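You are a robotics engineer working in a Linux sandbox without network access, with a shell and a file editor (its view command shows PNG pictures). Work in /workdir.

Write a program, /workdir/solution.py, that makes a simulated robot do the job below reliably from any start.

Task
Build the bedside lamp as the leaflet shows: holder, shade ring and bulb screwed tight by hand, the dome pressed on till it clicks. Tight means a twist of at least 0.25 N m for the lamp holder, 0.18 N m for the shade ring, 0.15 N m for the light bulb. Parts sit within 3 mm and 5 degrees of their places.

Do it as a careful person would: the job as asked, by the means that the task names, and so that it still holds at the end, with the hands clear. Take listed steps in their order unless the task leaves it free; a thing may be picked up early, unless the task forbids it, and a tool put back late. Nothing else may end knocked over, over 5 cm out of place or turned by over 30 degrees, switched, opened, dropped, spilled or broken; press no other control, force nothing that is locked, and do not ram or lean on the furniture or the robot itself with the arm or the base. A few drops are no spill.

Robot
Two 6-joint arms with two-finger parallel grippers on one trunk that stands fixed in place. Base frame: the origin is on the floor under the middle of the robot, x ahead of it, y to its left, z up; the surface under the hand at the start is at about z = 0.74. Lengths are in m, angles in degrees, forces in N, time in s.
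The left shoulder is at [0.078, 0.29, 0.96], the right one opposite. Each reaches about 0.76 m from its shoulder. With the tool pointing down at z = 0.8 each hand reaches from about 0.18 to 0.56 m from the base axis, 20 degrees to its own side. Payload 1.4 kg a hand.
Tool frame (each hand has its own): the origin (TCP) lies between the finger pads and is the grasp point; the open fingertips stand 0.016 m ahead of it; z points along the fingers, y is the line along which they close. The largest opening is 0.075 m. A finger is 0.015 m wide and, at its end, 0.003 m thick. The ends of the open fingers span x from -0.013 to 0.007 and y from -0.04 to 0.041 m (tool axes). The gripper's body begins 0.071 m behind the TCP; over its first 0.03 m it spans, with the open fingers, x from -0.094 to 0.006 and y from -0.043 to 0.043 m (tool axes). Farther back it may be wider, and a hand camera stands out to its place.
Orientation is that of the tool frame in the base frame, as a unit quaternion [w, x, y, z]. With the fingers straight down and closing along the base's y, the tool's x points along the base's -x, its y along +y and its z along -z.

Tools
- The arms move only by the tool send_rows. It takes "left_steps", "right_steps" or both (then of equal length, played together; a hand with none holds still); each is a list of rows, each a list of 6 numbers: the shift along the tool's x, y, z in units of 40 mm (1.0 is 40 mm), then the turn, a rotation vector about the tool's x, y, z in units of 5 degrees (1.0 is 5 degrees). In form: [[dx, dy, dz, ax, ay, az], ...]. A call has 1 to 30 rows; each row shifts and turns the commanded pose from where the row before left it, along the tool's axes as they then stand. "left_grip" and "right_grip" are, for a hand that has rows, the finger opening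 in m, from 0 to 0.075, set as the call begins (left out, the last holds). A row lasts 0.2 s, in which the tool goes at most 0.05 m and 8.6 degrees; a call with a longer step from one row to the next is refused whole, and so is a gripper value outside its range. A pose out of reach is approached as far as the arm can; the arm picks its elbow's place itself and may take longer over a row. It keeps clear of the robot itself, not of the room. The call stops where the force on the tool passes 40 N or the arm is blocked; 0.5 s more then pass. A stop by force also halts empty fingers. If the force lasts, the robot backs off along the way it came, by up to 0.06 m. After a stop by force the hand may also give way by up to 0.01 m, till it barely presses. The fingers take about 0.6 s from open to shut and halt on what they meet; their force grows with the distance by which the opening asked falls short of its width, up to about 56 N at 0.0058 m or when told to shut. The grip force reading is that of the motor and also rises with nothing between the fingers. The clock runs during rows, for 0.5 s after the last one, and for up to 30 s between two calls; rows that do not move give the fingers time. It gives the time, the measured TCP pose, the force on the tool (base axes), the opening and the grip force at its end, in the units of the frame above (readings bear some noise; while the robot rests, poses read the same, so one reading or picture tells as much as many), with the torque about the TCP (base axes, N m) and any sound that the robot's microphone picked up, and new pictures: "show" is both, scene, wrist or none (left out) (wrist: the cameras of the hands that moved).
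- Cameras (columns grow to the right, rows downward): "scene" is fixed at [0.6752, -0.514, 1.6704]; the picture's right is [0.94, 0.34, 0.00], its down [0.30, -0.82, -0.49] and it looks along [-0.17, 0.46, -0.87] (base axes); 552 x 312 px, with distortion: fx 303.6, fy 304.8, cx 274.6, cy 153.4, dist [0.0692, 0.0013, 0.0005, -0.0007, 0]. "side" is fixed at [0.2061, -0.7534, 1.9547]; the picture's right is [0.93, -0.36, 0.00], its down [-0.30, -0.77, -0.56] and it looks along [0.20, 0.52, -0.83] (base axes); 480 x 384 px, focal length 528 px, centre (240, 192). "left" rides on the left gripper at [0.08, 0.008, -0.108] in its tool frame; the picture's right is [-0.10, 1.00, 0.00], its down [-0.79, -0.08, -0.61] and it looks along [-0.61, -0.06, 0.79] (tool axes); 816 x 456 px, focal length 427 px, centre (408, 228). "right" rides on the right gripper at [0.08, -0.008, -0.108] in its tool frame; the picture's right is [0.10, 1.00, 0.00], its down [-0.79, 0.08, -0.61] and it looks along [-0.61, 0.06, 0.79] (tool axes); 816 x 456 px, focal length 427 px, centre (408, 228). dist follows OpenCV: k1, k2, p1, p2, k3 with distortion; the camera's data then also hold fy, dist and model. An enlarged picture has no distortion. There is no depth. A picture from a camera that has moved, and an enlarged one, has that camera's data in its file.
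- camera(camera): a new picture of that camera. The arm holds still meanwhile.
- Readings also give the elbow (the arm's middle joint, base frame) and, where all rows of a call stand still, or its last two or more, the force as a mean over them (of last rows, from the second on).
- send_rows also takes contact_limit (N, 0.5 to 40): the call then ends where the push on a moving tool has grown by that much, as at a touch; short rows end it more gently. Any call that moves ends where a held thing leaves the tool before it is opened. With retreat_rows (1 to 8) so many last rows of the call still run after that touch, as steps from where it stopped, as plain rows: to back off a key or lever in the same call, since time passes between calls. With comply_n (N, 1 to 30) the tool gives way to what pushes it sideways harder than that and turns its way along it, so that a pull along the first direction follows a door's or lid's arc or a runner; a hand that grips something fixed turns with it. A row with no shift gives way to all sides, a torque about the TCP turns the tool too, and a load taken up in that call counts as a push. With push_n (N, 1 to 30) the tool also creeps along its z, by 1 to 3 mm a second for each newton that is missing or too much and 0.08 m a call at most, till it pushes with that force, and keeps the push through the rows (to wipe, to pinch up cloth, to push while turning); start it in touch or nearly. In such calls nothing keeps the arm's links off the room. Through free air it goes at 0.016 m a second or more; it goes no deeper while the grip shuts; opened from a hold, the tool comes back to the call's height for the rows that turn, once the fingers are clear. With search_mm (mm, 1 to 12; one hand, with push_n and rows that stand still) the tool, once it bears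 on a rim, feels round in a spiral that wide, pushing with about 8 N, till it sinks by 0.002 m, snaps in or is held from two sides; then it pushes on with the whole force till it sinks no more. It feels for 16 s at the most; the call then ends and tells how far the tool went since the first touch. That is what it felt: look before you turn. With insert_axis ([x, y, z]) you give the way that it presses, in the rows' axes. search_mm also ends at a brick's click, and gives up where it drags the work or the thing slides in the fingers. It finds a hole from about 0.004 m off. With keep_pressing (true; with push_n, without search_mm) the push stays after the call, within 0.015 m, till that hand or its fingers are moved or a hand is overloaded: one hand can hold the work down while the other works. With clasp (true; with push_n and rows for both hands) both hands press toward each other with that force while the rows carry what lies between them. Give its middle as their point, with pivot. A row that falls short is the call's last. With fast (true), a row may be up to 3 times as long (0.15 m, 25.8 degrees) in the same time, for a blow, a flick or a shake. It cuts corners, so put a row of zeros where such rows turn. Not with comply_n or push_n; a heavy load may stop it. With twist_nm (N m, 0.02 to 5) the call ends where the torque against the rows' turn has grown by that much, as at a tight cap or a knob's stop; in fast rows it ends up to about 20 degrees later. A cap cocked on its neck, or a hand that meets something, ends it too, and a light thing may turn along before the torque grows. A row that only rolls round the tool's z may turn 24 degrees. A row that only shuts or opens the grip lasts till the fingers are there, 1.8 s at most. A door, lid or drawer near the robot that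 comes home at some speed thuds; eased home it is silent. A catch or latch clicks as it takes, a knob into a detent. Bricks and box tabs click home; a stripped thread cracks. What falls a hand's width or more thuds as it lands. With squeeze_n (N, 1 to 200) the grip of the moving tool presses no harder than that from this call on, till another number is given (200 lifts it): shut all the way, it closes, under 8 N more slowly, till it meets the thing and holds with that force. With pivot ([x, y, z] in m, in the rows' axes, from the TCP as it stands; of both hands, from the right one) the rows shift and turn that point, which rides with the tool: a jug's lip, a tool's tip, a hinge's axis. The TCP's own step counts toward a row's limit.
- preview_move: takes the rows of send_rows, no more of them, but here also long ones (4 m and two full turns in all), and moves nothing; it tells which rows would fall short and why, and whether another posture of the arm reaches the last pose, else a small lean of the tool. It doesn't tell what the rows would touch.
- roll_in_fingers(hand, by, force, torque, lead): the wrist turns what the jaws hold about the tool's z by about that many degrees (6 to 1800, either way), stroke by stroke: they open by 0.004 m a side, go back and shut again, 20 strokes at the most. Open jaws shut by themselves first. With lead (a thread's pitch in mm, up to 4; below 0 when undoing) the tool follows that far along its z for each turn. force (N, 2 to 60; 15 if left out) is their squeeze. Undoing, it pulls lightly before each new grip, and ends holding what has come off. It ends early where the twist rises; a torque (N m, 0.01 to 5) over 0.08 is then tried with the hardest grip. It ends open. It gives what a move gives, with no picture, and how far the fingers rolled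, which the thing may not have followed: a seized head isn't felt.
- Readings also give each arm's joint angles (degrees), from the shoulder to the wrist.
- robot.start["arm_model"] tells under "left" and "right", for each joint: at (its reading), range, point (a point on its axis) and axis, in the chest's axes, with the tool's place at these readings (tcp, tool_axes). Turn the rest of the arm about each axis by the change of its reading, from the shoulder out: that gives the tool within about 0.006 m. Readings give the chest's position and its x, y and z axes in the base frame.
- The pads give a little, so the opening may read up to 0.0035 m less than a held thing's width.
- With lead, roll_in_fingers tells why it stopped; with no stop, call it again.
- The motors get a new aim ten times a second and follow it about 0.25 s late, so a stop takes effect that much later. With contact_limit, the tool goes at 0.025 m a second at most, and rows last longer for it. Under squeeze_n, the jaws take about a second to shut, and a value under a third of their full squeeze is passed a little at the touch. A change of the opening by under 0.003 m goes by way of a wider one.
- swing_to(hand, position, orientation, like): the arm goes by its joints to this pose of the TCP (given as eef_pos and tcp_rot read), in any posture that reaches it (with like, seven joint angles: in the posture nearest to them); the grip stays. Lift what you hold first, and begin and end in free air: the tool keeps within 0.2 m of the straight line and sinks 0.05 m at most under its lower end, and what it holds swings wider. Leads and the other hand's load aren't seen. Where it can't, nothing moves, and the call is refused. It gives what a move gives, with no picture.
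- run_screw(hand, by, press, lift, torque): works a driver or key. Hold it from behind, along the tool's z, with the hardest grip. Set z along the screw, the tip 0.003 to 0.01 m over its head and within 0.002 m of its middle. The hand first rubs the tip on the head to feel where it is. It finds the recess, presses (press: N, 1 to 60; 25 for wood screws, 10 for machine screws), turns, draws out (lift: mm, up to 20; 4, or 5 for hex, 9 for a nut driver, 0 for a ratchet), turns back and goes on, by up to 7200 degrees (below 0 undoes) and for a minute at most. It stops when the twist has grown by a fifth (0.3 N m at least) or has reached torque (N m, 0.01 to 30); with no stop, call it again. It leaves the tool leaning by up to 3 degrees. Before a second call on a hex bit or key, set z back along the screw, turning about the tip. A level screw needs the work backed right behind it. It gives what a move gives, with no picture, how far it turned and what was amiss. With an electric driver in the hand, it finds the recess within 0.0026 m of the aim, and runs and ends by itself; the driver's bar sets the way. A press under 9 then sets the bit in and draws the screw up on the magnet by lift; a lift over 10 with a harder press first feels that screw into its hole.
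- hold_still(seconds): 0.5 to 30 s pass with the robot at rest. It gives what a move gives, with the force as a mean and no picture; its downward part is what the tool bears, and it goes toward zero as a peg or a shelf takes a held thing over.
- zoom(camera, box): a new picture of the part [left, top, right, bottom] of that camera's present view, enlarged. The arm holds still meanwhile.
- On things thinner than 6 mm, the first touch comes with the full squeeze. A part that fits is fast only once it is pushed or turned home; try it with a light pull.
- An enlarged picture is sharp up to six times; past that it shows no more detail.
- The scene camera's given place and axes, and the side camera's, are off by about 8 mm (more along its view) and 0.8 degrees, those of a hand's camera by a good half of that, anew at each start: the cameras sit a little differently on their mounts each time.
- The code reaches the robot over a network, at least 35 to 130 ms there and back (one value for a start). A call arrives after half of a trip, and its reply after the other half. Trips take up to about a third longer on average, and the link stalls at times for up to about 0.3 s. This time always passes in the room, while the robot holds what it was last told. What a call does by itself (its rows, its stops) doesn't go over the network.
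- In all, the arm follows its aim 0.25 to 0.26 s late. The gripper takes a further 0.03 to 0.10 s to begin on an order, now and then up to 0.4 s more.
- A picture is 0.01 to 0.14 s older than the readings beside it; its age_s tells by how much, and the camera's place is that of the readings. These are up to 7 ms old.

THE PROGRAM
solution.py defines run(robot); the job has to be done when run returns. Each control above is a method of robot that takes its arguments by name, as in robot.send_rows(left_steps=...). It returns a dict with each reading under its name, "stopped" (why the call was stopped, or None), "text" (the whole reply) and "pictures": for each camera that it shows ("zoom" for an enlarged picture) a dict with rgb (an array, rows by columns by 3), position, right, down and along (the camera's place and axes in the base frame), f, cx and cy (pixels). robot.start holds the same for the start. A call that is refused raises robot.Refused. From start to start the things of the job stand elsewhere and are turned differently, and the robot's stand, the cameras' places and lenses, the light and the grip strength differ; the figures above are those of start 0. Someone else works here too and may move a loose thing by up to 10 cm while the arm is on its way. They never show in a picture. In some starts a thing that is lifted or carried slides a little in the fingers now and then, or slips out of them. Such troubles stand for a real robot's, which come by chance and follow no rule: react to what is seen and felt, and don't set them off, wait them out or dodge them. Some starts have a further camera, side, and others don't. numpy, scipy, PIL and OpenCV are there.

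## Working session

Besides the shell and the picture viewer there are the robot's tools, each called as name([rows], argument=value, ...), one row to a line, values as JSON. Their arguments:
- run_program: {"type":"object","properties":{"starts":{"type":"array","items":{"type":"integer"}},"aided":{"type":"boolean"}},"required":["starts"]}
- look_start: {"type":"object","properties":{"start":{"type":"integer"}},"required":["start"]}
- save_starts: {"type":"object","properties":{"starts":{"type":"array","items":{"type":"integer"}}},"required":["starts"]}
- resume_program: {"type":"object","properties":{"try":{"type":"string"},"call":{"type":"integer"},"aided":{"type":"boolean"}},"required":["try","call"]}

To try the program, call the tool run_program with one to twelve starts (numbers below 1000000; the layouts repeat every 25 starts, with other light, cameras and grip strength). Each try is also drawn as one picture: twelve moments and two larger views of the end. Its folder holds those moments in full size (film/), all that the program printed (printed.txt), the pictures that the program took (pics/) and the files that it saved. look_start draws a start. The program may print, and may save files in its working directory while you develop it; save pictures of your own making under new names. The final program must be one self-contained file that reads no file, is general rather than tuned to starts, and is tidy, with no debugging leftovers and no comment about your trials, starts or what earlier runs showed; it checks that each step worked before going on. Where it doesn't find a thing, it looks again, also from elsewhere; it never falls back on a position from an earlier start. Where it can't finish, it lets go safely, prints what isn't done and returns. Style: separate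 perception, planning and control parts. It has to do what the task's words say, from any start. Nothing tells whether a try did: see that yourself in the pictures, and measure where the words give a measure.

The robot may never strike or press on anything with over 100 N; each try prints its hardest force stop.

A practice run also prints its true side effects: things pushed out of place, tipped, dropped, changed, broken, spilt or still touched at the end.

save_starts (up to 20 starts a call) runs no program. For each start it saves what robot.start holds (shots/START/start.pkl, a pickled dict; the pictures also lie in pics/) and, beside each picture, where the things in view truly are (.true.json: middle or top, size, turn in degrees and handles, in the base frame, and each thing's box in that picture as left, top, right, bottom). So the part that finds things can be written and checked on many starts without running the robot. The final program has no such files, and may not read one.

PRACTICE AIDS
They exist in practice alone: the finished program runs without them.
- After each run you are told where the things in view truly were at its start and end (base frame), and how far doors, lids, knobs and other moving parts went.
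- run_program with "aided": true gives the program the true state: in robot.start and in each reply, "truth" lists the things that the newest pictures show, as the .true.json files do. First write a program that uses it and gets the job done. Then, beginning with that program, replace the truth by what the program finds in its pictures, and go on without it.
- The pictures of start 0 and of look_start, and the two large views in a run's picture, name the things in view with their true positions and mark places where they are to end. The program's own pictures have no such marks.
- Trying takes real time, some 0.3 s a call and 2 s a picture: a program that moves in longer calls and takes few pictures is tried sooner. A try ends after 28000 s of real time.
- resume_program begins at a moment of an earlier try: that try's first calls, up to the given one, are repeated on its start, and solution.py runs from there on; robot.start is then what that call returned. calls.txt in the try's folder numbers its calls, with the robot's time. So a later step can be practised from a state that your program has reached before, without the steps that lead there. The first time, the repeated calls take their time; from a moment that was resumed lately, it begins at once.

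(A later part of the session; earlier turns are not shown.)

run_program(starts=[500,502,504,505,506,507,508,510,511,513,514,517])

```text
start 500: the program ran to its end; ended at 1682 s after 1026 calls; force stops 0; side effects: none; picture: runs/054_start500/film.png
truly, at the start (base frame, m): lamp foot middle [0.622, 0.121, 0.811], turned 14.0 degrees; foot cover middle [0.36, 0.1, 0.757], turned 83.0 degrees; brass collar middle [0.552, 0.283, 0.745], turned -154.0 degrees; wooden sleeve middle [0.516, 0.233, 0.76], turned 163.0 degrees; green bead middle [0.494, 0.093, 0.752], turned 42.0 degrees; brass collar middle [0.597, 0.344, 0.745], turned -72.0 degrees; dark spacer middle [0.328, -0.015, 0.745], turned 16.0 degrees; lamp shade middle [0.644, -0.146, 0.76], turned -93.0 degrees; lamp holder middle [0.339, -0.125, 0.762], turned -37.0 degrees; shade ring middle [0.494, -0.125, 0.748], turned -123.0 degrees; light bulb middle [0.451, -0.297, 0.778], turned 32.0 degrees; opal dome middle [0.621, -0.361, 0.778], turned 13.0 degrees; bulb stand middle [0.345, -0.22, 0.751], turned -90.0 degrees
truly, at the end (base frame, m): lamp foot middle [0.409, -0.059, 0.811], turned 68.0 degrees; foot cover middle [0.409, -0.06, 0.759], turned 64.0 degrees; brass collar middle [0.41, -0.059, 0.856], turned 159.0 degrees; wooden sleeve middle [0.41, -0.059, 0.807], turned 123.0 degrees; green bead middle [0.41, -0.059, 0.839], turned 19.0 degrees; brass collar middle [0.409, -0.059, 0.781], turned -124.0 degrees; dark spacer middle [0.41, -0.06, 0.867], turned 18.0 degrees; lamp shade middle [0.409, -0.06, 0.908], turned 3.0 degrees; lamp holder middle [0.409, -0.059, 0.894], turned 24.0 degrees; shade ring middle [0.409, -0.059, 0.899], turned -144.0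 degrees; light bulb middle [0.409, -0.059, 0.931], turned 126.0 degrees; opal dome middle [0.409, -0.06, 0.959], turned 52.0 degrees; bulb stand middle [0.345, -0.22, 0.751], turned -90.0 degrees
The lamp is built.

start 502: the program ran to its end; ended at 1692 s after 1030 calls; force stops 0; side effects: none; picture: runs/054_start502/film.png
truly, at the start (base frame, m): lamp foot middle [0.594, -0.022, 0.811], turned 157.0 degrees; foot cover middle [0.331, 0.165, 0.757], turned 114.0 degrees; brass collar middle [0.528, 0.227, 0.745], turned 22.0 degrees; wooden sleeve middle [0.486, 0.173, 0.76], turned -12.0 degrees; green bead middle [0.458, 0.066, 0.752], turned -12.0 degrees; brass collar middle [0.378, 0.377, 0.745], turned 161.0 degrees; dark spacer middle [0.272, -0.02, 0.745], turned 55.0 degrees; lamp shade middle [0.564, -0.201, 0.76], turned 168.0 degrees; lamp holder middle [0.372, -0.111, 0.762], turned -141.0 degrees; shade ring middle [0.271, -0.123, 0.748], turned 176.0 degrees; light bulb middle [0.343, -0.389, 0.778], turned -60.0 degrees; opal dome middle [0.507, -0.436, 0.778], turned 37.0 degrees; bulb stand middle [0.295, -0.27, 0.751], turned -90.0 degrees
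truly, at the end (base frame, m): lamp foot middle [0.396, -0.015, 0.811], turned 138.0 degrees; foot cover middle [0.395, -0.015, 0.759], turned 93.0 degrees; brass collar middle [0.396, -0.015, 0.856], turned -15.0 degrees; wooden sleeve middle [0.396, -0.015, 0.807], turned -41.0 degrees; green bead middle [0.395, -0.015, 0.839], turned 31.0 degrees; dark spacer middle [0.395, -0.015, 0.867], turned 16.0 degrees; lamp shade middle [0.395, -0.014, 0.908], turned 140.0 degrees; lamp holder middle [0.396, -0.015, 0.894], turned -84.0 degrees; shade ring middle [0.396, -0.015, 0.899], turned -97.0 degrees; light bulb middle [0.396, -0.015, 0.931], turned 73.0 degrees; opal dome middle [0.395, -0.014, 0.959], turned 94.0 degrees; bulb stand middle [0.295, -0.27, 0.751], turned -90.0 degrees
Step 3 (sleeve): the sleeve is not where it was.
The lamp is built.

start 504: the program ran to its end; ended at 1873 s after 1142 calls; force stops 0; side effects: none; picture: runs/054_start504/film.png
truly, at the start (base frame, m): lamp foot middle [0.674, -0.045, 0.811], turned -43.0 degrees; foot cover middle [0.427, 0.097, 0.757], turned -79.0 degrees; brass collar middle [0.502, -0.032, 0.745], turned -86.0 degrees; wooden sleeve middle [0.523, 0.219, 0.76], turned 165.0 degrees; green bead middle [0.627, 0.124, 0.752], turned -59.0 degrees; brass collar middle [0.661, 0.271, 0.745], turned 78.0 degrees; dark spacer middle [0.53, -0.208, 0.745], turned 7.0 degrees; lamp shade middle [0.68, -0.362, 0.76], turned -27.0 degrees; lamp holder middle [0.391, -0.21, 0.762], turned 100.0 degrees; shade ring middle [0.513, -0.32, 0.748], turned -85.0 degrees; light bulb middle [0.348, -0.327, 0.778], turned 66.0 degrees; opal dome middle [0.479, -0.462, 0.778], turned -102.0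 degrees; bulb stand middle [0.395, -0.32, 0.751], turned -90.0 degrees
truly, at the end (base frame, m): lamp foot middle [0.432, 0.067, 0.811], turned -76.0 degrees; foot cover middle [0.433, 0.067, 0.759], turned -110.0 degrees; brass collar middle [0.431, 0.067, 0.781], turned -81.0 degrees; wooden sleeve middle [0.432, 0.067, 0.807], turned 133.0 degrees; green bead middle [0.432, 0.066, 0.839], turned -86.0 degrees; brass collar middle [0.432, 0.066, 0.856], turned 35.0 degrees; dark spacer middle [0.432, 0.066, 0.867], turned 7.0 degrees; lamp shade middle [0.431, 0.067, 0.908], turned 1.0 degrees; lamp holder middle [0.432, 0.067, 0.894], turned 156.0 degrees; shade ring middle [0.432, 0.067, 0.899], turned 11.0 degrees; light bulb middle [0.432, 0.067, 0.931], turned -165.0 degrees; opal dome middle [0.431, 0.067, 0.959], turned -35.0 degrees; bulb stand middle [0.395, -0.32, 0.751], turned -90.0 degrees
Step 6 (spacer): the spacer is not in the fingers.
The lamp is built.

start 505: the program ran to its end; ended at 1620 s after 1001 calls; force stops 0; side effects: none; picture: runs/054_start505/film.png
truly, at the start (base frame, m): lamp foot middle [0.459, -0.064, 0.811], turned -32.0 degrees; foot cover middle [0.46, 0.13, 0.757], turned 94.0 degrees; brass collar middle [0.724, 0.156, 0.745], turned -14.0 degrees; wooden sleeve middle [0.641, 0.241, 0.76], turned 117.0 degrees; green bead middle [0.658, -0.093, 0.752], turned 37.0 degrees; brass collar middle [0.596, 0.03, 0.745], turned 162.0 degrees; dark spacer middle [0.469, 0.261, 0.745], turned -170.0 degrees; lamp shade middle [0.649, -0.265, 0.76], turned 83.0 degrees; lamp holder middle [0.377, -0.224, 0.762], turned -83.0 degrees; shade ring middle [0.452, -0.328, 0.748], turned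 16.0 degrees; light bulb middle [0.484, -0.204, 0.783], turned -99.0 degrees; opal dome middle [0.466, -0.506, 0.778], turned 38.0 degrees; bulb stand middle [0.484, -0.204, 0.751], turned -99.0 degrees
truly, at the end (base frame, m): lamp foot middle [0.437, -0.044, 0.811], turned -33.0 degrees; foot cover middle [0.437, -0.044, 0.759], turned 80.0 degrees; brass collar middle [0.437, -0.044, 0.856], turned -48.0 degrees; wooden sleeve middle [0.436, -0.044, 0.807], turned 92.0 degrees; green bead middle [0.437, -0.044, 0.839], turned 48.0 degrees; brass collar middle [0.437, -0.044, 0.781], turned 148.0 degrees; dark spacer middle [0.437, -0.044, 0.867], turned 149.0 degrees; lamp shade middle [0.438, -0.043, 0.908], turned 65.0 degrees; lamp holder middle [0.437, -0.044, 0.894], turned -8.0 degrees; shade ring middle [0.437, -0.044, 0.899], turned 105.0 degrees; light bulb middle [0.437, -0.044, 0.931], turned -22.0 degrees; opal dome middle [0.438, -0.043, 0.959], turned 100.0 degrees; bulb stand middle [0.484, -0.204, 0.751], turned -99.0 degrees
The lamp is built.

start 506: the program ran to its end; ended at 1782 s after 1125 calls; force stops 0; side effects: none; picture: runs/054_start506/film.png
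truly, at the start (base frame, m): lamp foot middle [0.6, 0.012, 0.811], turned 93.0 degrees; foot cover middle [0.431, 0.029, 0.757], turned -53.0 degrees; brass collar middle [0.492, 0.228, 0.745], turned 92.0 degrees; wooden sleeve middle [0.589, 0.229, 0.76], turned 71.0 degrees; green bead middle [0.336, 0.22, 0.752], turned 99.0 degrees; brass collar middle [0.3, -0.036, 0.745], turned 133.0 degrees; dark spacer middle [0.589, -0.096, 0.745], turned 168.0 degrees; lamp shade middle [0.57, -0.234, 0.76], turned -94.0 degrees; lamp holder middle [0.388, -0.124, 0.762], turned -45.0 degrees; shade ring middle [0.384, -0.225, 0.748], turned 42.0 degrees; light bulb middle [0.296, -0.285, 0.778], turned -91.0 degrees; opal dome middle [0.476, -0.441, 0.778], turned -56.0 degrees; bulb stand middle [0.283, -0.324, 0.751], turned -115.0 degrees
truly, at the end (base frame, m): lamp foot middle [0.439, 0.074, 0.811], turned 81.0 degrees; foot cover middle [0.44, 0.074, 0.759], turned -49.0 degrees; brass collar middle [0.439, 0.074, 0.781], turned 56.0 degrees; wooden sleeve middle [0.439, 0.074, 0.807], turned 32.0 degrees; green bead middle [0.44, 0.074, 0.839], turned 63.0 degrees; brass collar middle [0.439, 0.075, 0.856], turned 152.0 degrees; dark spacer middle [0.44, 0.074, 0.867], turned 164.0 degrees; lamp shade middle [0.439, 0.074, 0.908], turned 153.0 degrees; lamp holder middle [0.439, 0.074, 0.894], turned 30.0 degrees; shade ring middle [0.439, 0.074, 0.899], turned 119.0 degrees; light bulb middle [0.439, 0.074, 0.931], turned 6.0 degrees; opal dome middle [0.439, 0.074, 0.959], turned 9.0 degrees; bulb stand middle [0.283, -0.324, 0.751], turned -115.0 degrees
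Step 1 (cover): the foot is not where it was.
The lamp is built.

start 507: the program ran to its end; ended at 1666 s after 1037 calls; force stops 0; side effects: none; picture: runs/054_start507/film.png
truly, at the start (base frame, m): lamp foot middle [0.59, 0.002, 0.811], turned 100.0 degrees; foot cover middle [0.429, 0.046, 0.757], turned -8.0 degrees; brass collar middle [0.544, 0.126, 0.745], turned 81.0 degrees; wooden sleeve middle [0.328, 0.246, 0.76], turned 162.0 degrees; green bead middle [0.597, 0.334, 0.752], turned -123.0 degrees; brass collar middle [0.512, 0.409, 0.745], turned 152.0 degrees; dark spacer middle [0.312, 0.067, 0.745], turned -148.0 degrees; lamp shade middle [0.625, -0.197, 0.76], turned -32.0 degrees; lamp holder middle [0.419, -0.138, 0.762], turned 64.0 degrees; shade ring middle [0.456, -0.227, 0.748], turned -126.0 degrees; light bulb middle [0.322, -0.16, 0.778], turned 69.0 degrees; opal dome middle [0.365, -0.361, 0.778], turned -12.0 degrees; bulb stand middle [0.345, -0.22, 0.751], turned -90.0 degrees
truly, at the end (base frame, m): lamp foot middle [0.424, 0.036, 0.811], turned 104.0 degrees; foot cover middle [0.424, 0.036, 0.759], turned -21.0 degrees; brass collar middle [0.423, 0.036, 0.781], turned 60.0 degrees; wooden sleeve middle [0.424, 0.036, 0.807], turned 167.0 degrees; green bead middle [0.424, 0.037, 0.839], turned 175.0 degrees; brass collar middle [0.423, 0.036, 0.856], turned 95.0 degrees; dark spacer middle [0.423, 0.036, 0.867], turned -167.0 degrees; lamp shade middle [0.423, 0.036, 0.908], turned 68.0 degrees; lamp holder middle [0.424, 0.036, 0.894], turned 130.0 degrees; shade ring middle [0.424, 0.036, 0.899], turned -58.0 degrees; light bulb middle [0.424, 0.036, 0.931], turned 155.0 degrees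; opal dome middle [0.423, 0.036, 0.959], turned 39.0 degrees; bulb stand middle [0.345, -0.22, 0.751], turned -90.0 degrees
Step 4 (bead): the bead is not where it was.
The lamp is built.

start 508: the program ran to its end; ended at 1567 s after 1031 calls; force stops 0; side effects: none; picture: runs/054_start508/film.png
truly, at the start (base frame, m): lamp foot middle [0.64, -0.125, 0.811], turned 106.0 degrees; foot cover middle [0.418, 0.114, 0.757], turned -125.0 degrees; brass collar middle [0.649, 0.081, 0.745], turned -46.0 degrees; wooden sleeve middle [0.532, -0.149, 0.76], turned 40.0 degrees; green bead middle [0.526, 0.267, 0.752], turned 113.0 degrees; brass collar middle [0.344, -0.087, 0.745], turned 37.0 degrees; dark spacer middle [0.569, 0.096, 0.745], turned -116.0 degrees; lamp shade middle [0.607, -0.366, 0.76], turned 86.0 degrees; lamp holder middle [0.44, -0.138, 0.762], turned -130.0 degrees; shade ring middle [0.478, -0.221, 0.748], turned -86.0 degrees; light bulb middle [0.338, -0.278, 0.778], turned 20.0 degrees; opal dome middle [0.397, -0.553, 0.778], turned 111.0 degrees; bulb stand middle [0.347, -0.324, 0.751], turned -89.0 degrees
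truly, at the end (base frame, m): lamp foot middle [0.424, -0.038, 0.811], turned 94.0 degrees; foot cover middle [0.424, -0.038, 0.759], turned -142.0 degrees; brass collar middle [0.423, -0.037, 0.856], turned -73.0 degrees; wooden sleeve middle [0.425, -0.038, 0.807], turned 53.0 degrees; green bead middle [0.424, -0.038, 0.839], turned 67.0 degrees; brass collar middle [0.424, -0.038, 0.781], turned 33.0 degrees; dark spacer middle [0.423, -0.037, 0.867], turned -142.0 degrees; lamp shade middle [0.424, -0.039, 0.908], turned 136.0 degrees; lamp holder middle [0.424, -0.038, 0.894], turned -112.0 degrees; shade ring middle [0.424, -0.038, 0.899], turned 14.0 degrees; light bulb middle [0.424, -0.038, 0.931], turned 159.0 degrees; opal dome middle [0.424, -0.039, 0.959], turned -177.0 degrees; bulb stand middle [0.347, -0.324, 0.751], turned -89.0 degrees
The lamp is built.

start 510: the program ran to its end; ended at 1570 s after 969 calls; force stops 0; side effects: none; picture: runs/054_start510/film.png
truly, at the start (base frame, m): lamp foot middle [0.516, -0.117, 0.811], turned 1.0 degrees; foot cover middle [0.396, 0.144, 0.757], turned -40.0 degrees; brass collar middle [0.583, 0.259, 0.745], turned 142.0 degrees; wooden sleeve middle [0.522, 0.216, 0.76], turned -122.0 degrees; green bead middle [0.709, 0.12, 0.752], turned 93.0 degrees; brass collar middle [0.56, 0.084, 0.745], turned 64.0 degrees; dark spacer middle [0.662, 0.016, 0.745], turned 152.0 degrees; lamp shade middle [0.643, -0.288, 0.76], turned -78.0 degrees; lamp holder middle [0.384, -0.21, 0.762], turned -88.0 degrees; shade ring middle [0.474, -0.259, 0.748], turned -167.0 degrees; light bulb middle [0.373, -0.456, 0.778], turned 76.0 degrees; opal dome middle [0.525, -0.533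, 0.778], turned -161.0 degrees; bulb stand middle [0.395, -0.32, 0.751], turned -90.0 degrees
truly, at the end (base frame, m): lamp foot middle [0.427, -0.065, 0.811], turned -7.0 degrees; foot cover middle [0.426, -0.066, 0.759], turned -61.0 degrees; brass collar middle [0.427, -0.066, 0.856], turned 98.0 degrees; wooden sleeve middle [0.426, -0.066, 0.807], turned -159.0 degrees; green bead middle [0.427, -0.065, 0.839], turned 60.0 degrees; brass collar middle [0.427, -0.065, 0.781], turned 41.0 degrees; dark spacer middle [0.427, -0.066, 0.867], turned 129.0 degrees; lamp shade middle [0.426, -0.065, 0.908], turned 151.0 degrees; lamp holder middle [0.427, -0.065, 0.894], turned -11.0 degrees; shade ring middle [0.427, -0.065, 0.899], turned -78.0 degrees; light bulb middle [0.427, -0.065, 0.931], turned -172.0 degrees; opal dome middle [0.426, -0.065, 0.959], turned -102.0 degrees; bulb stand middle [0.395, -0.32, 0.751], turned -90.0 degrees
The lamp is built.

start 511: the program ran to its end; ended at 1866 s after 1209 calls; force stops 0; side effects: none; picture: runs/054_start511/film.png
truly, at the start (base frame, m): lamp foot middle [0.706, -0.009, 0.811], turned -26.0 degrees; foot cover middle [0.736, 0.223, 0.757], turned -135.0 degrees; brass collar middle [0.469, 0.301, 0.745], turned -169.0 degrees; wooden sleeve middle [0.583, 0.156, 0.76], turned -10.0 degrees; green bead middle [0.522, 0.025, 0.752], turned -106.0 degrees; brass collar middle [0.456, 0.393, 0.745], turned -176.0 degrees; dark spacer middle [0.452, 0.073, 0.745], turned -78.0 degrees; lamp shade middle [0.739, -0.242, 0.76], turned 33.0 degrees; lamp holder middle [0.51, -0.098, 0.762], turned -174.0 degrees; shade ring middle [0.548, -0.186, 0.748], turned -97.0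 degrees; light bulb middle [0.421, -0.213, 0.783], turned -88.0 degrees; opal dome middle [0.509, -0.352, 0.778], turned -161.0 degrees; bulb stand middle [0.421, -0.213, 0.751], turned -88.0 degrees
truly, at the end (base frame, m): lamp foot middle [0.456, -0.09, 0.811], turned -43.0 degrees; foot cover middle [0.456, -0.09, 0.759], turned 172.0 degrees; brass collar middle [0.455, -0.089, 0.856], turned 142.0 degrees; wooden sleeve middle [0.455, -0.09, 0.807], turned -46.0 degrees; green bead middle [0.456, -0.091, 0.839], turned -125.0 degrees; brass collar middle [0.456, -0.09, 0.781], turned 110.0 degrees; dark spacer middle [0.455, -0.089, 0.867], turned -98.0 degrees; lamp shade middle [0.455, -0.091, 0.908], turned -170.0 degrees; lamp holder middle [0.456, -0.09, 0.894], turned -108.0 degrees; shade ring middle [0.456, -0.09, 0.899], turned -58.0 degrees; light bulb middle [0.456, -0.09, 0.931], turned -72.0 degrees; opal dome middle [0.455, -0.091, 0.959], turned -126.0 degrees; bulb stand middle [0.423, -0.213, 0.751], turned -88.0 degrees
Step 4 (bead): the bead did not go on.
The lamp is built.

start 513: the program ran to its end; ended at 1813 s after 1144 calls; force stops 0; side effects: none; picture: runs/054_start513/film.png
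truly, at the start (base frame, m): lamp foot middle [0.571, -0.048, 0.811], turned -96.0 degrees; foot cover middle [0.702, 0.263, 0.757], turned -32.0 degrees; brass collar middle [0.434, -0.012, 0.745], turned -7.0 degrees; wooden sleeve middle [0.501, 0.209, 0.76], turned 112.0 degrees; green bead middle [0.515, 0.083, 0.752], turned -169.0 degrees; brass collar middle [0.651, 0.115, 0.745], turned 65.0 degrees; dark spacer middle [0.528, 0.271, 0.745], turned -149.0 degrees; lamp shade middle [0.707, -0.245, 0.76], turned 20.0 degrees; lamp holder middle [0.437, -0.187, 0.762], turned -134.0 degrees; shade ring middle [0.535, -0.213, 0.748], turned -104.0 degrees; light bulb middle [0.525, -0.325, 0.778], turned 175.0 degrees; opal dome middle [0.502, -0.439, 0.778], turned 4.0 degrees; bulb stand middle [0.445, -0.27, 0.751], turned -90.0 degrees
truly, at the end (base frame, m): lamp foot middle [0.473, -0.027, 0.811], turned -89.0 degrees; foot cover middle [0.473, -0.027, 0.759], turned -70.0 degrees; brass collar middle [0.474, -0.027, 0.781], turned 31.0 degrees; wooden sleeve middle [0.473, -0.028, 0.807], turned 83.0 degrees; green bead middle [0.473, -0.027, 0.839], turned 178.0 degrees; brass collar middle [0.474, -0.028, 0.856], turned 40.0 degrees; dark spacer middle [0.474, -0.027, 0.867], turned 171.0 degrees; lamp shade middle [0.474, -0.028, 0.908], turned 172.0 degrees; lamp holder middle [0.473, -0.027, 0.894], turned -68.0 degrees; shade ring middle [0.473, -0.027, 0.899], turned -39.0 degrees; light bulb middle [0.473, -0.027, 0.931], turned -95.0 degrees; opal dome middle [0.474, -0.028, 0.959], turned 54.0 degrees; bulb stand middle [0.445, -0.27, 0.751], turned -90.0 degrees
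Step 11 (dome): the dome is not in the fingers.
The lamp is built.

start 514: the program ran to its end; ended at 1713 s after 1080 calls; force stops 0; side effects: none; picture: runs/054_start514/film.png
truly, at the start (base frame, m): lamp foot middle [0.457, -0.085, 0.811], turned -91.0 degrees; foot cover middle [0.304, -0.103, 0.757], turned 96.0 degrees; brass collar middle [0.29, 0.302, 0.745], turned 76.0 degrees; wooden sleeve middle [0.462, 0.179, 0.76], turned -82.0 degrees; green bead middle [0.583, -0.153, 0.752], turned 111.0 degrees; brass collar middle [0.511, 0.118, 0.745], turned 139.0 degrees; dark spacer middle [0.568, 0.221, 0.745], turned -59.0 degrees; lamp shade middle [0.565, -0.341, 0.76], turned -139.0 degrees; lamp holder middle [0.318, -0.218, 0.762], turned -82.0 degrees; shade ring middle [0.399, -0.233, 0.748], turned 180.0 degrees; light bulb middle [0.287, -0.3, 0.783], turned -115.0 degrees; opal dome middle [0.37, -0.527, 0.778], turned -6.0 degrees; bulb stand middle [0.287, -0.3, 0.751], turned -115.0 degrees
truly, at the end (base frame, m): lamp foot middle [0.405, 0.036, 0.811], turned -87.0 degrees; foot cover middle [0.405, 0.036, 0.759], turned 127.0 degrees; brass collar middle [0.405, 0.035, 0.856], turned 108.0 degrees; wooden sleeve middle [0.405, 0.036, 0.807], turned -104.0 degrees; green bead middle [0.405, 0.035, 0.839], turned 141.0 degrees; brass collar middle [0.405, 0.036, 0.781], turned 128.0 degrees; dark spacer middle [0.405, 0.035, 0.867], turned -84.0 degrees; lamp shade middle [0.404, 0.036, 0.908], turned -50.0 degrees; lamp holder middle [0.405, 0.036, 0.894], turned 2.0 degrees; shade ring middle [0.405, 0.036, 0.899], turned -81.0 degrees; light bulb middle [0.405, 0.036, 0.931], turned 50.0 degrees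; opal dome middle [0.404, 0.036, 0.959], turned 73.0 degrees; bulb stand middle [0.291, -0.299, 0.751], turned -115.0 degrees
Step 6 (spacer): the spacer is not in the fingers.
The lamp is built.

start 517: the program ran to its end; ended at 1771 s after 1060 calls; force stops 0; side effects: none; picture: runs/054_start517/film.png
truly, at the start (base frame, m): lamp foot middle [0.472, 0.025, 0.811], turned -54.0 degrees; foot cover middle [0.309, 0.113, 0.757], turned -48.0 degrees; brass collar middle [0.396, 0.31, 0.745], turned -121.0 degrees; wooden sleeve middle [0.453, 0.277, 0.76], turned 7.0 degrees; green bead middle [0.206, 0.053, 0.752], turned -143.0 degrees; brass collar middle [0.582, 0.062, 0.745], turned 102.0 degrees; dark spacer middle [0.347, -0.062, 0.745], turned -45.0 degrees; lamp shade middle [0.693, -0.076, 0.76], turned -64.0 degrees; lamp holder middle [0.442, -0.119, 0.762], turned -152.0 degrees; shade ring middle [0.533, -0.191, 0.748], turned 49.0 degrees; light bulb middle [0.534, -0.313, 0.778], turned -141.0 degrees; opal dome middle [0.721, -0.361, 0.778], turned -87.0 degrees; bulb stand middle [0.574, -0.296, 0.751], turned -50.0 degrees; leaflet middle [0.699, 0.229, 0.873], turned -46.0 degrees
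truly, at the end (base frame, m): lamp foot middle [0.441, 0.035, 0.811], turned -56.0 degrees; foot cover middle [0.441, 0.034, 0.759], turned -80.0 degrees; brass collar middle [0.44, 0.035, 0.856], turned -162.0 degrees; wooden sleeve middle [0.441, 0.035, 0.807], turned -23.0 degrees; green bead middle [0.44, 0.034, 0.839], turned 91.0 degrees; brass collar middle [0.441, 0.035, 0.781], turned 90.0 degrees; dark spacer middle [0.441, 0.035, 0.867], turned -32.0 degrees; lamp shade middle [0.441, 0.034, 0.908], turned 3.0 degrees; lamp holder middle [0.441, 0.035, 0.894], turned -84.0 degrees; shade ring middle [0.441, 0.035, 0.899], turned 98.0 degrees; light bulb middle [0.441, 0.035, 0.931], turned -59.0 degrees; opal dome middle [0.441, 0.034, 0.959], turned -42.0 degrees
The lamp is built.
```

```bash
cd /workdir; md5sum solution.py dev/final_v3.py; ls runs | tail -20; for d in runs/054_*; do echo == $d; cat $d/printed.txt | tail -8; done
```

```text
8a37ee58e4b87bb0ca578ee409bcddfb  solution.py
8a37ee58e4b87bb0ca578ee409bcddfb  dev/final_v3.py
052_start416
052_start421
053_start206
053_start208
053_start210
053_start213
053_start215
053_start219
054_start500
054_start502
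054_start504
054_start505
054_start506
054_start507
054_start508
054_start510
054_start511
054_start513
054_start514
054_start517
== runs/054_start500
The lamp is built.
== runs/054_start502
Step 3 (sleeve): the sleeve is not where it was.
The lamp is built.
== runs/054_start504
Step 6 (spacer): the spacer is not in the fingers.
The lamp is built.
== runs/054_start505
The lamp is built.
== runs/054_start506
Step 1 (cover): the foot is not where it was.
The lamp is built.
== runs/054_start507
Step 4 (bead): the bead is not where it was.
The lamp is built.
== runs/054_start508
The lamp is built.
== runs/054_start510
The lamp is built.
== runs/054_start511
Step 4 (bead): the bead did not go on.
The lamp is built.
== runs/054_start513
Step 11 (dome): the dome is not in the fingers.
The lamp is built.
== runs/054_start514
Step 6 (spacer): the spacer is not in the fingers.
The lamp is built.
== runs/054_start517
The lamp is built.
```

View /workdir/runs/054_start513/film.png

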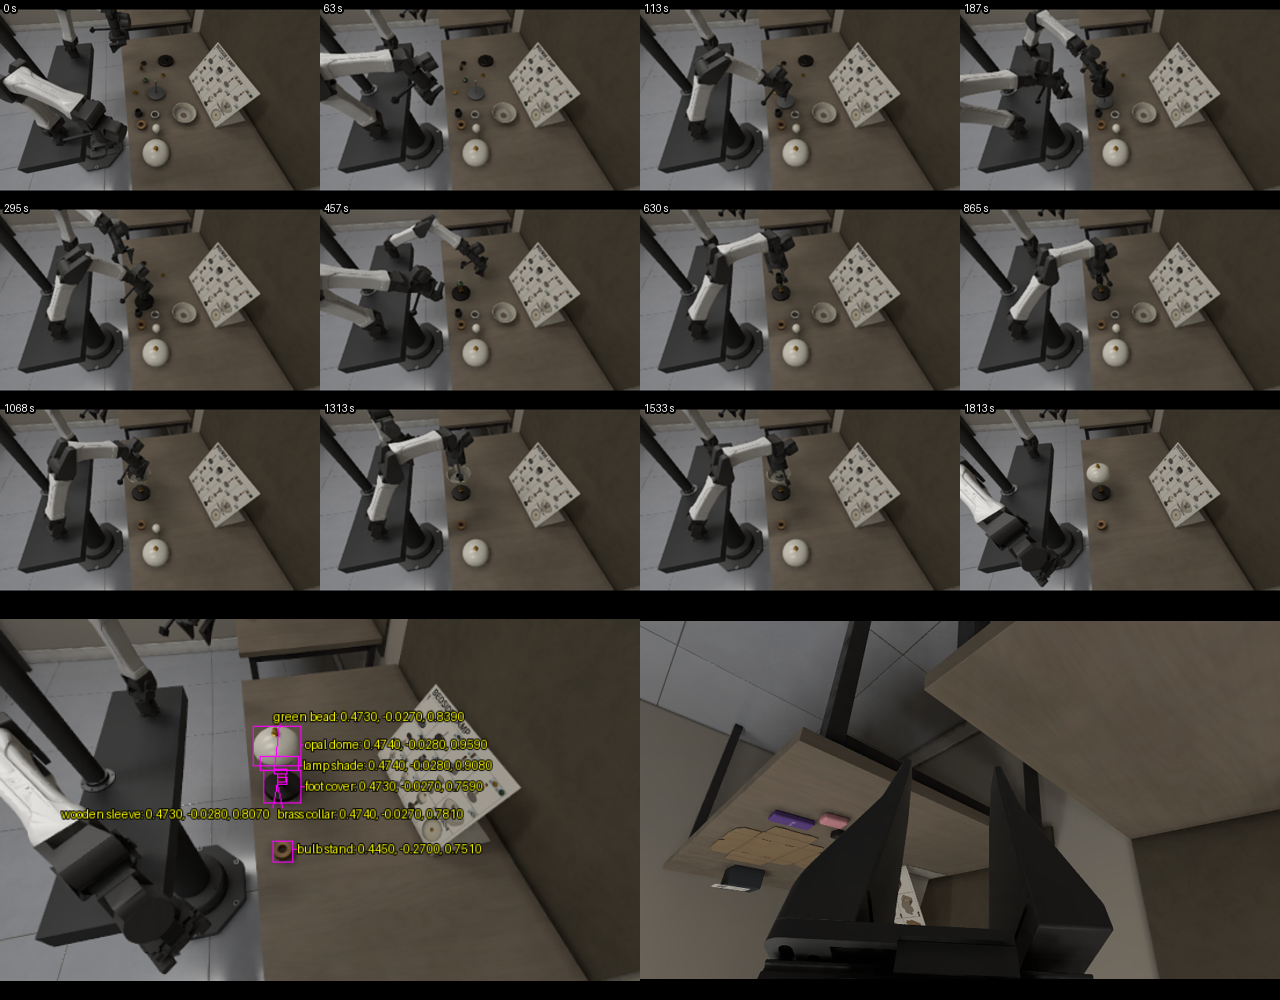

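```bash
cd /workdir; ls runs/054_start513; head -c 1500 runs/054_start513/calls.txt; echo; for d in runs/054_*; do echo == $d $(wc -l < $d/calls.txt); grep -i -o -E "snap[a-z]*|thud[a-z]*|click[a-z]*|crack[a-z]*" $d/calls.txt | sort | uniq -c; done
```

```text
calls.txt
film
film.png
pics
printed.txt
solution.py
1 4.9 s send_rows
2 8.8 s send_rows
3 8.8 s zoom
4 9.1 s zoom
5 9.1 s zoom
6 9.3 s zoom
7 9.3 s zoom
8 9.5 s zoom
9 9.6 s zoom
10 9.7 s zoom
11 9.8 s zoom
12 20.3 s send_rows
13 20.4 s camera
14 24.7 s send_rows
15 24.8 s camera
16 29.2 s send_rows
17 29.3 s camera
18 33.2 s send_rows
19 33.3 s camera
20 36.4 s send_rows
21 36.5 s camera
22 41.5 s send_rows
23 47.6 s send_rows
24 47.7 s camera
25 52.0 s send_rows
26 52.1 s camera
27 56.3 s send_rows
28 56.4 s camera
29 60.3 s send_rows
30 60.4 s camera
31 63.4 s send_rows
32 63.5 s camera
33 68.4 s send_rows
34 84.4 s send_rows
35 86.0 s send_rows
36 86.1 s camera
37 89.3 s send_rows
38 89.4 s camera
39 91.3 s send_rows
40 92.5 s send_rows
41 93.5 s send_rows
42 94.7 s send_rows
43 96.0 s send_rows
44 97.2 s send_rows
45 98.4 s send_rows
46 100.5 s send_rows
47 101.5 s send_rows
48 103.1 s send_rows
49 105.4 s send_rows
50 107.2 s send_rows
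51 108.8 s send_rows
52 110.3 s send_rows
53 111.7 s send_rows
54 113.1 s send_rows
55 114.7 s send_rows
56 115.9 s send_rows
57 116.9 s send_rows
58 120.1 s send_rows
59 120.2 s camera
60 127.8 s send_rows
61 127.9 s camera
62 131.3 s send_rows
63 131.4 s camera
64 133.7 s send_rows
65 135.1 s send_rows
66 136.3 s send_rows
67 137.5 s send_rows
68 138.5 s send_rows
69 139.6 s send_rows
70 141.2 s send_rows
71 142.2 s send_rows
72 144.8 s send_rows
73 147.4 s send_rows
74 147.5 s camera
75 154.2 s send_rows
76 160.6 s send_rows
77 160.7 s camera
78 167.4 s send_rows
79 167.5 s zoom
80 174.
== runs/054_start500 1026
== runs/054_start502 1030
== runs/054_start504 1142
== runs/054_start505 1001
== runs/054_start506 1125
== runs/054_start507 1037
== runs/054_start508 1031
== runs/054_start510 969
== runs/054_start511 1209
== runs/054_start513 1144
== runs/054_start514 1080
== runs/054_start517 1060
```

```bash
cd /workdir; grep -n -i -E "snap|click|thud|twist|torque" solution.py | head -60
```

```text
1380:        self.unsure = self.clicked = False
1423:        self.force, self.torque = np.array(reply[self.side + "_wrist_force"]), np.array(reply[self.side + "_wrist_torque"])
1436:            shift, twist = np.round((goal - position) @ rotation, 4), np.round(turn_vector(rotation.T @ wanted) / DEG, 2)
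1437:            position, rotation = position + rotation @ shift, rotation @ turn(twist * DEG)
1438:            rows.append([*shift / 0.04, *twist / 5])
1446:        self.clicked |= any(sound in reply["text"] for sound in ("click", "snap"))
1520:        twist = turn_vector((now if rotation is None else rotation) @ now.T)
1521:        share = np.linspace(0, 1, int(max(length(position - here) / pace, length(twist) / (3 * DEG))) + 2)[1:, None]
1522:        joints, room = self.rig.solve(here + share * (position - here), turn(share * twist) @ now, self.joints)
1630:    A part that is screwed has a thread's lead per turn, and the twist (N m) from which on it is tight.
1634:                 tip=0, lead_in=3, watch=12, squeeze=20, lead=0, twist=0):
1635:        self.number, self.name, self.pitches, self.watch, self.squeeze, self.twist = number, name, pitches, watch * DEG, squeeze, twist
1645:         Step(7, "holder", 142, 138, 132, lead_in=2.5, lead=1.5, twist=0.25),
1647:         Step(9, "ring", 175.6, 158, 151, lead_in=3.7, watch=24, lead=2, twist=0.18),
1648:         Step(10, "bulb", 175.6, 163, 152, pitches=(30, 40, 20, 50, 10, 58, 66), lead_in=6, watch=24, lead=3.6, twist=0.15),
1659:# The twist (N m) that the joints' friction adds to the reading, and the twist that is given beyond what the task asks.
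1660:RUNNING_TWIST, TIGHT_MARGIN = 0.08, 0.1
1681:    def clicked(self):
1682:        """Whether a click has been heard since the last part was picked up."""
1683:        return any(hand.clicked for hand in self.hands)
1901:                merit = later and later[0] + (0.3 * min(len(there.sweep(grasp, stops)), 20) if step and step.twist else 0)
2001:        hand.clicked = self.partner(hand).clicked = False
2144:        spins = space.sweep(grasp, stops) if step.twist else None
2145:        choice = space.choose(grasp, stops, spins[:2] if step.twist else None)
2176:        lowest = max(step.rest + (-1 if step.twist else 1) * MM, step.mouth - deepest(hand.held, 5 * MM))
2197:                spins = space.sweep(grasp, stops) if step.twist else []
2198:                choice = space.choose(grasp, stops, spins[:2] if step.twist else None)
2199:                if choice and (len(spins) > 4 or not step.twist) and (best is None or choice[0] + 0.3 * len(spins) > best[0]):
2210:        """Turns the held part clockwise through the spins; it ends early if the twist passes a goal twice running or the hand strays.
2212:        Gives the spin reached and the twist that lasted.
2214:        grasp, twists = Grasp.of(hand.held, hand.grasp.width), [0.0, 0.0]
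2216:        while spin > spins[-1] + DEG and min(twists[-2:]) < goal:
2217:            if push or twists[-1] > 0.6 * goal:
2218:                angle = np.clip((goal - twists[-1]) * 30, 3, 5) * DEG
2225:            twists.append(hand.torque[2] - RUNNING_TWIST)
2228:        return spin, max(np.minimum(twists[1:], twists[:-1]))
2235:            goal = step.twist + TIGHT_MARGIN if seated else 0.1
2236:            spin, twist = self.stroke(hand, step, spins[:12] if seated else spins, goal, 8.0 if seated else 0.0)
2237:            if twist > step.twist + (0.05 if seated else TIGHT_MARGIN):
2239:            turned += 2 * np.pi if seated and twist > 0.1 else spins[0] - spin
2240:            if twist > 0.1 and not seated:
2242:            seated = twist > 0.1
2250:        """Presses the held part straight down, harder and harder, till it clicks."""
2252:            if self.clicked or hand.bear_down(3):
2254:        if not self.clicked:
2255:            raise Trouble("the %s did not click" % step.name)
2273:        if step.twist and len(self.lamp) > step.number and self.lamp[-1].position[2] > TABLE + step.rest + 2 * SEATED:
2281:        elif step.twist:
2283:        elif (step.rest == step.seat or self.clicked) and abs(self.lamp[-1].position[2] - TABLE - step.seat) < SEATED:
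2291:        if step.twist:
```

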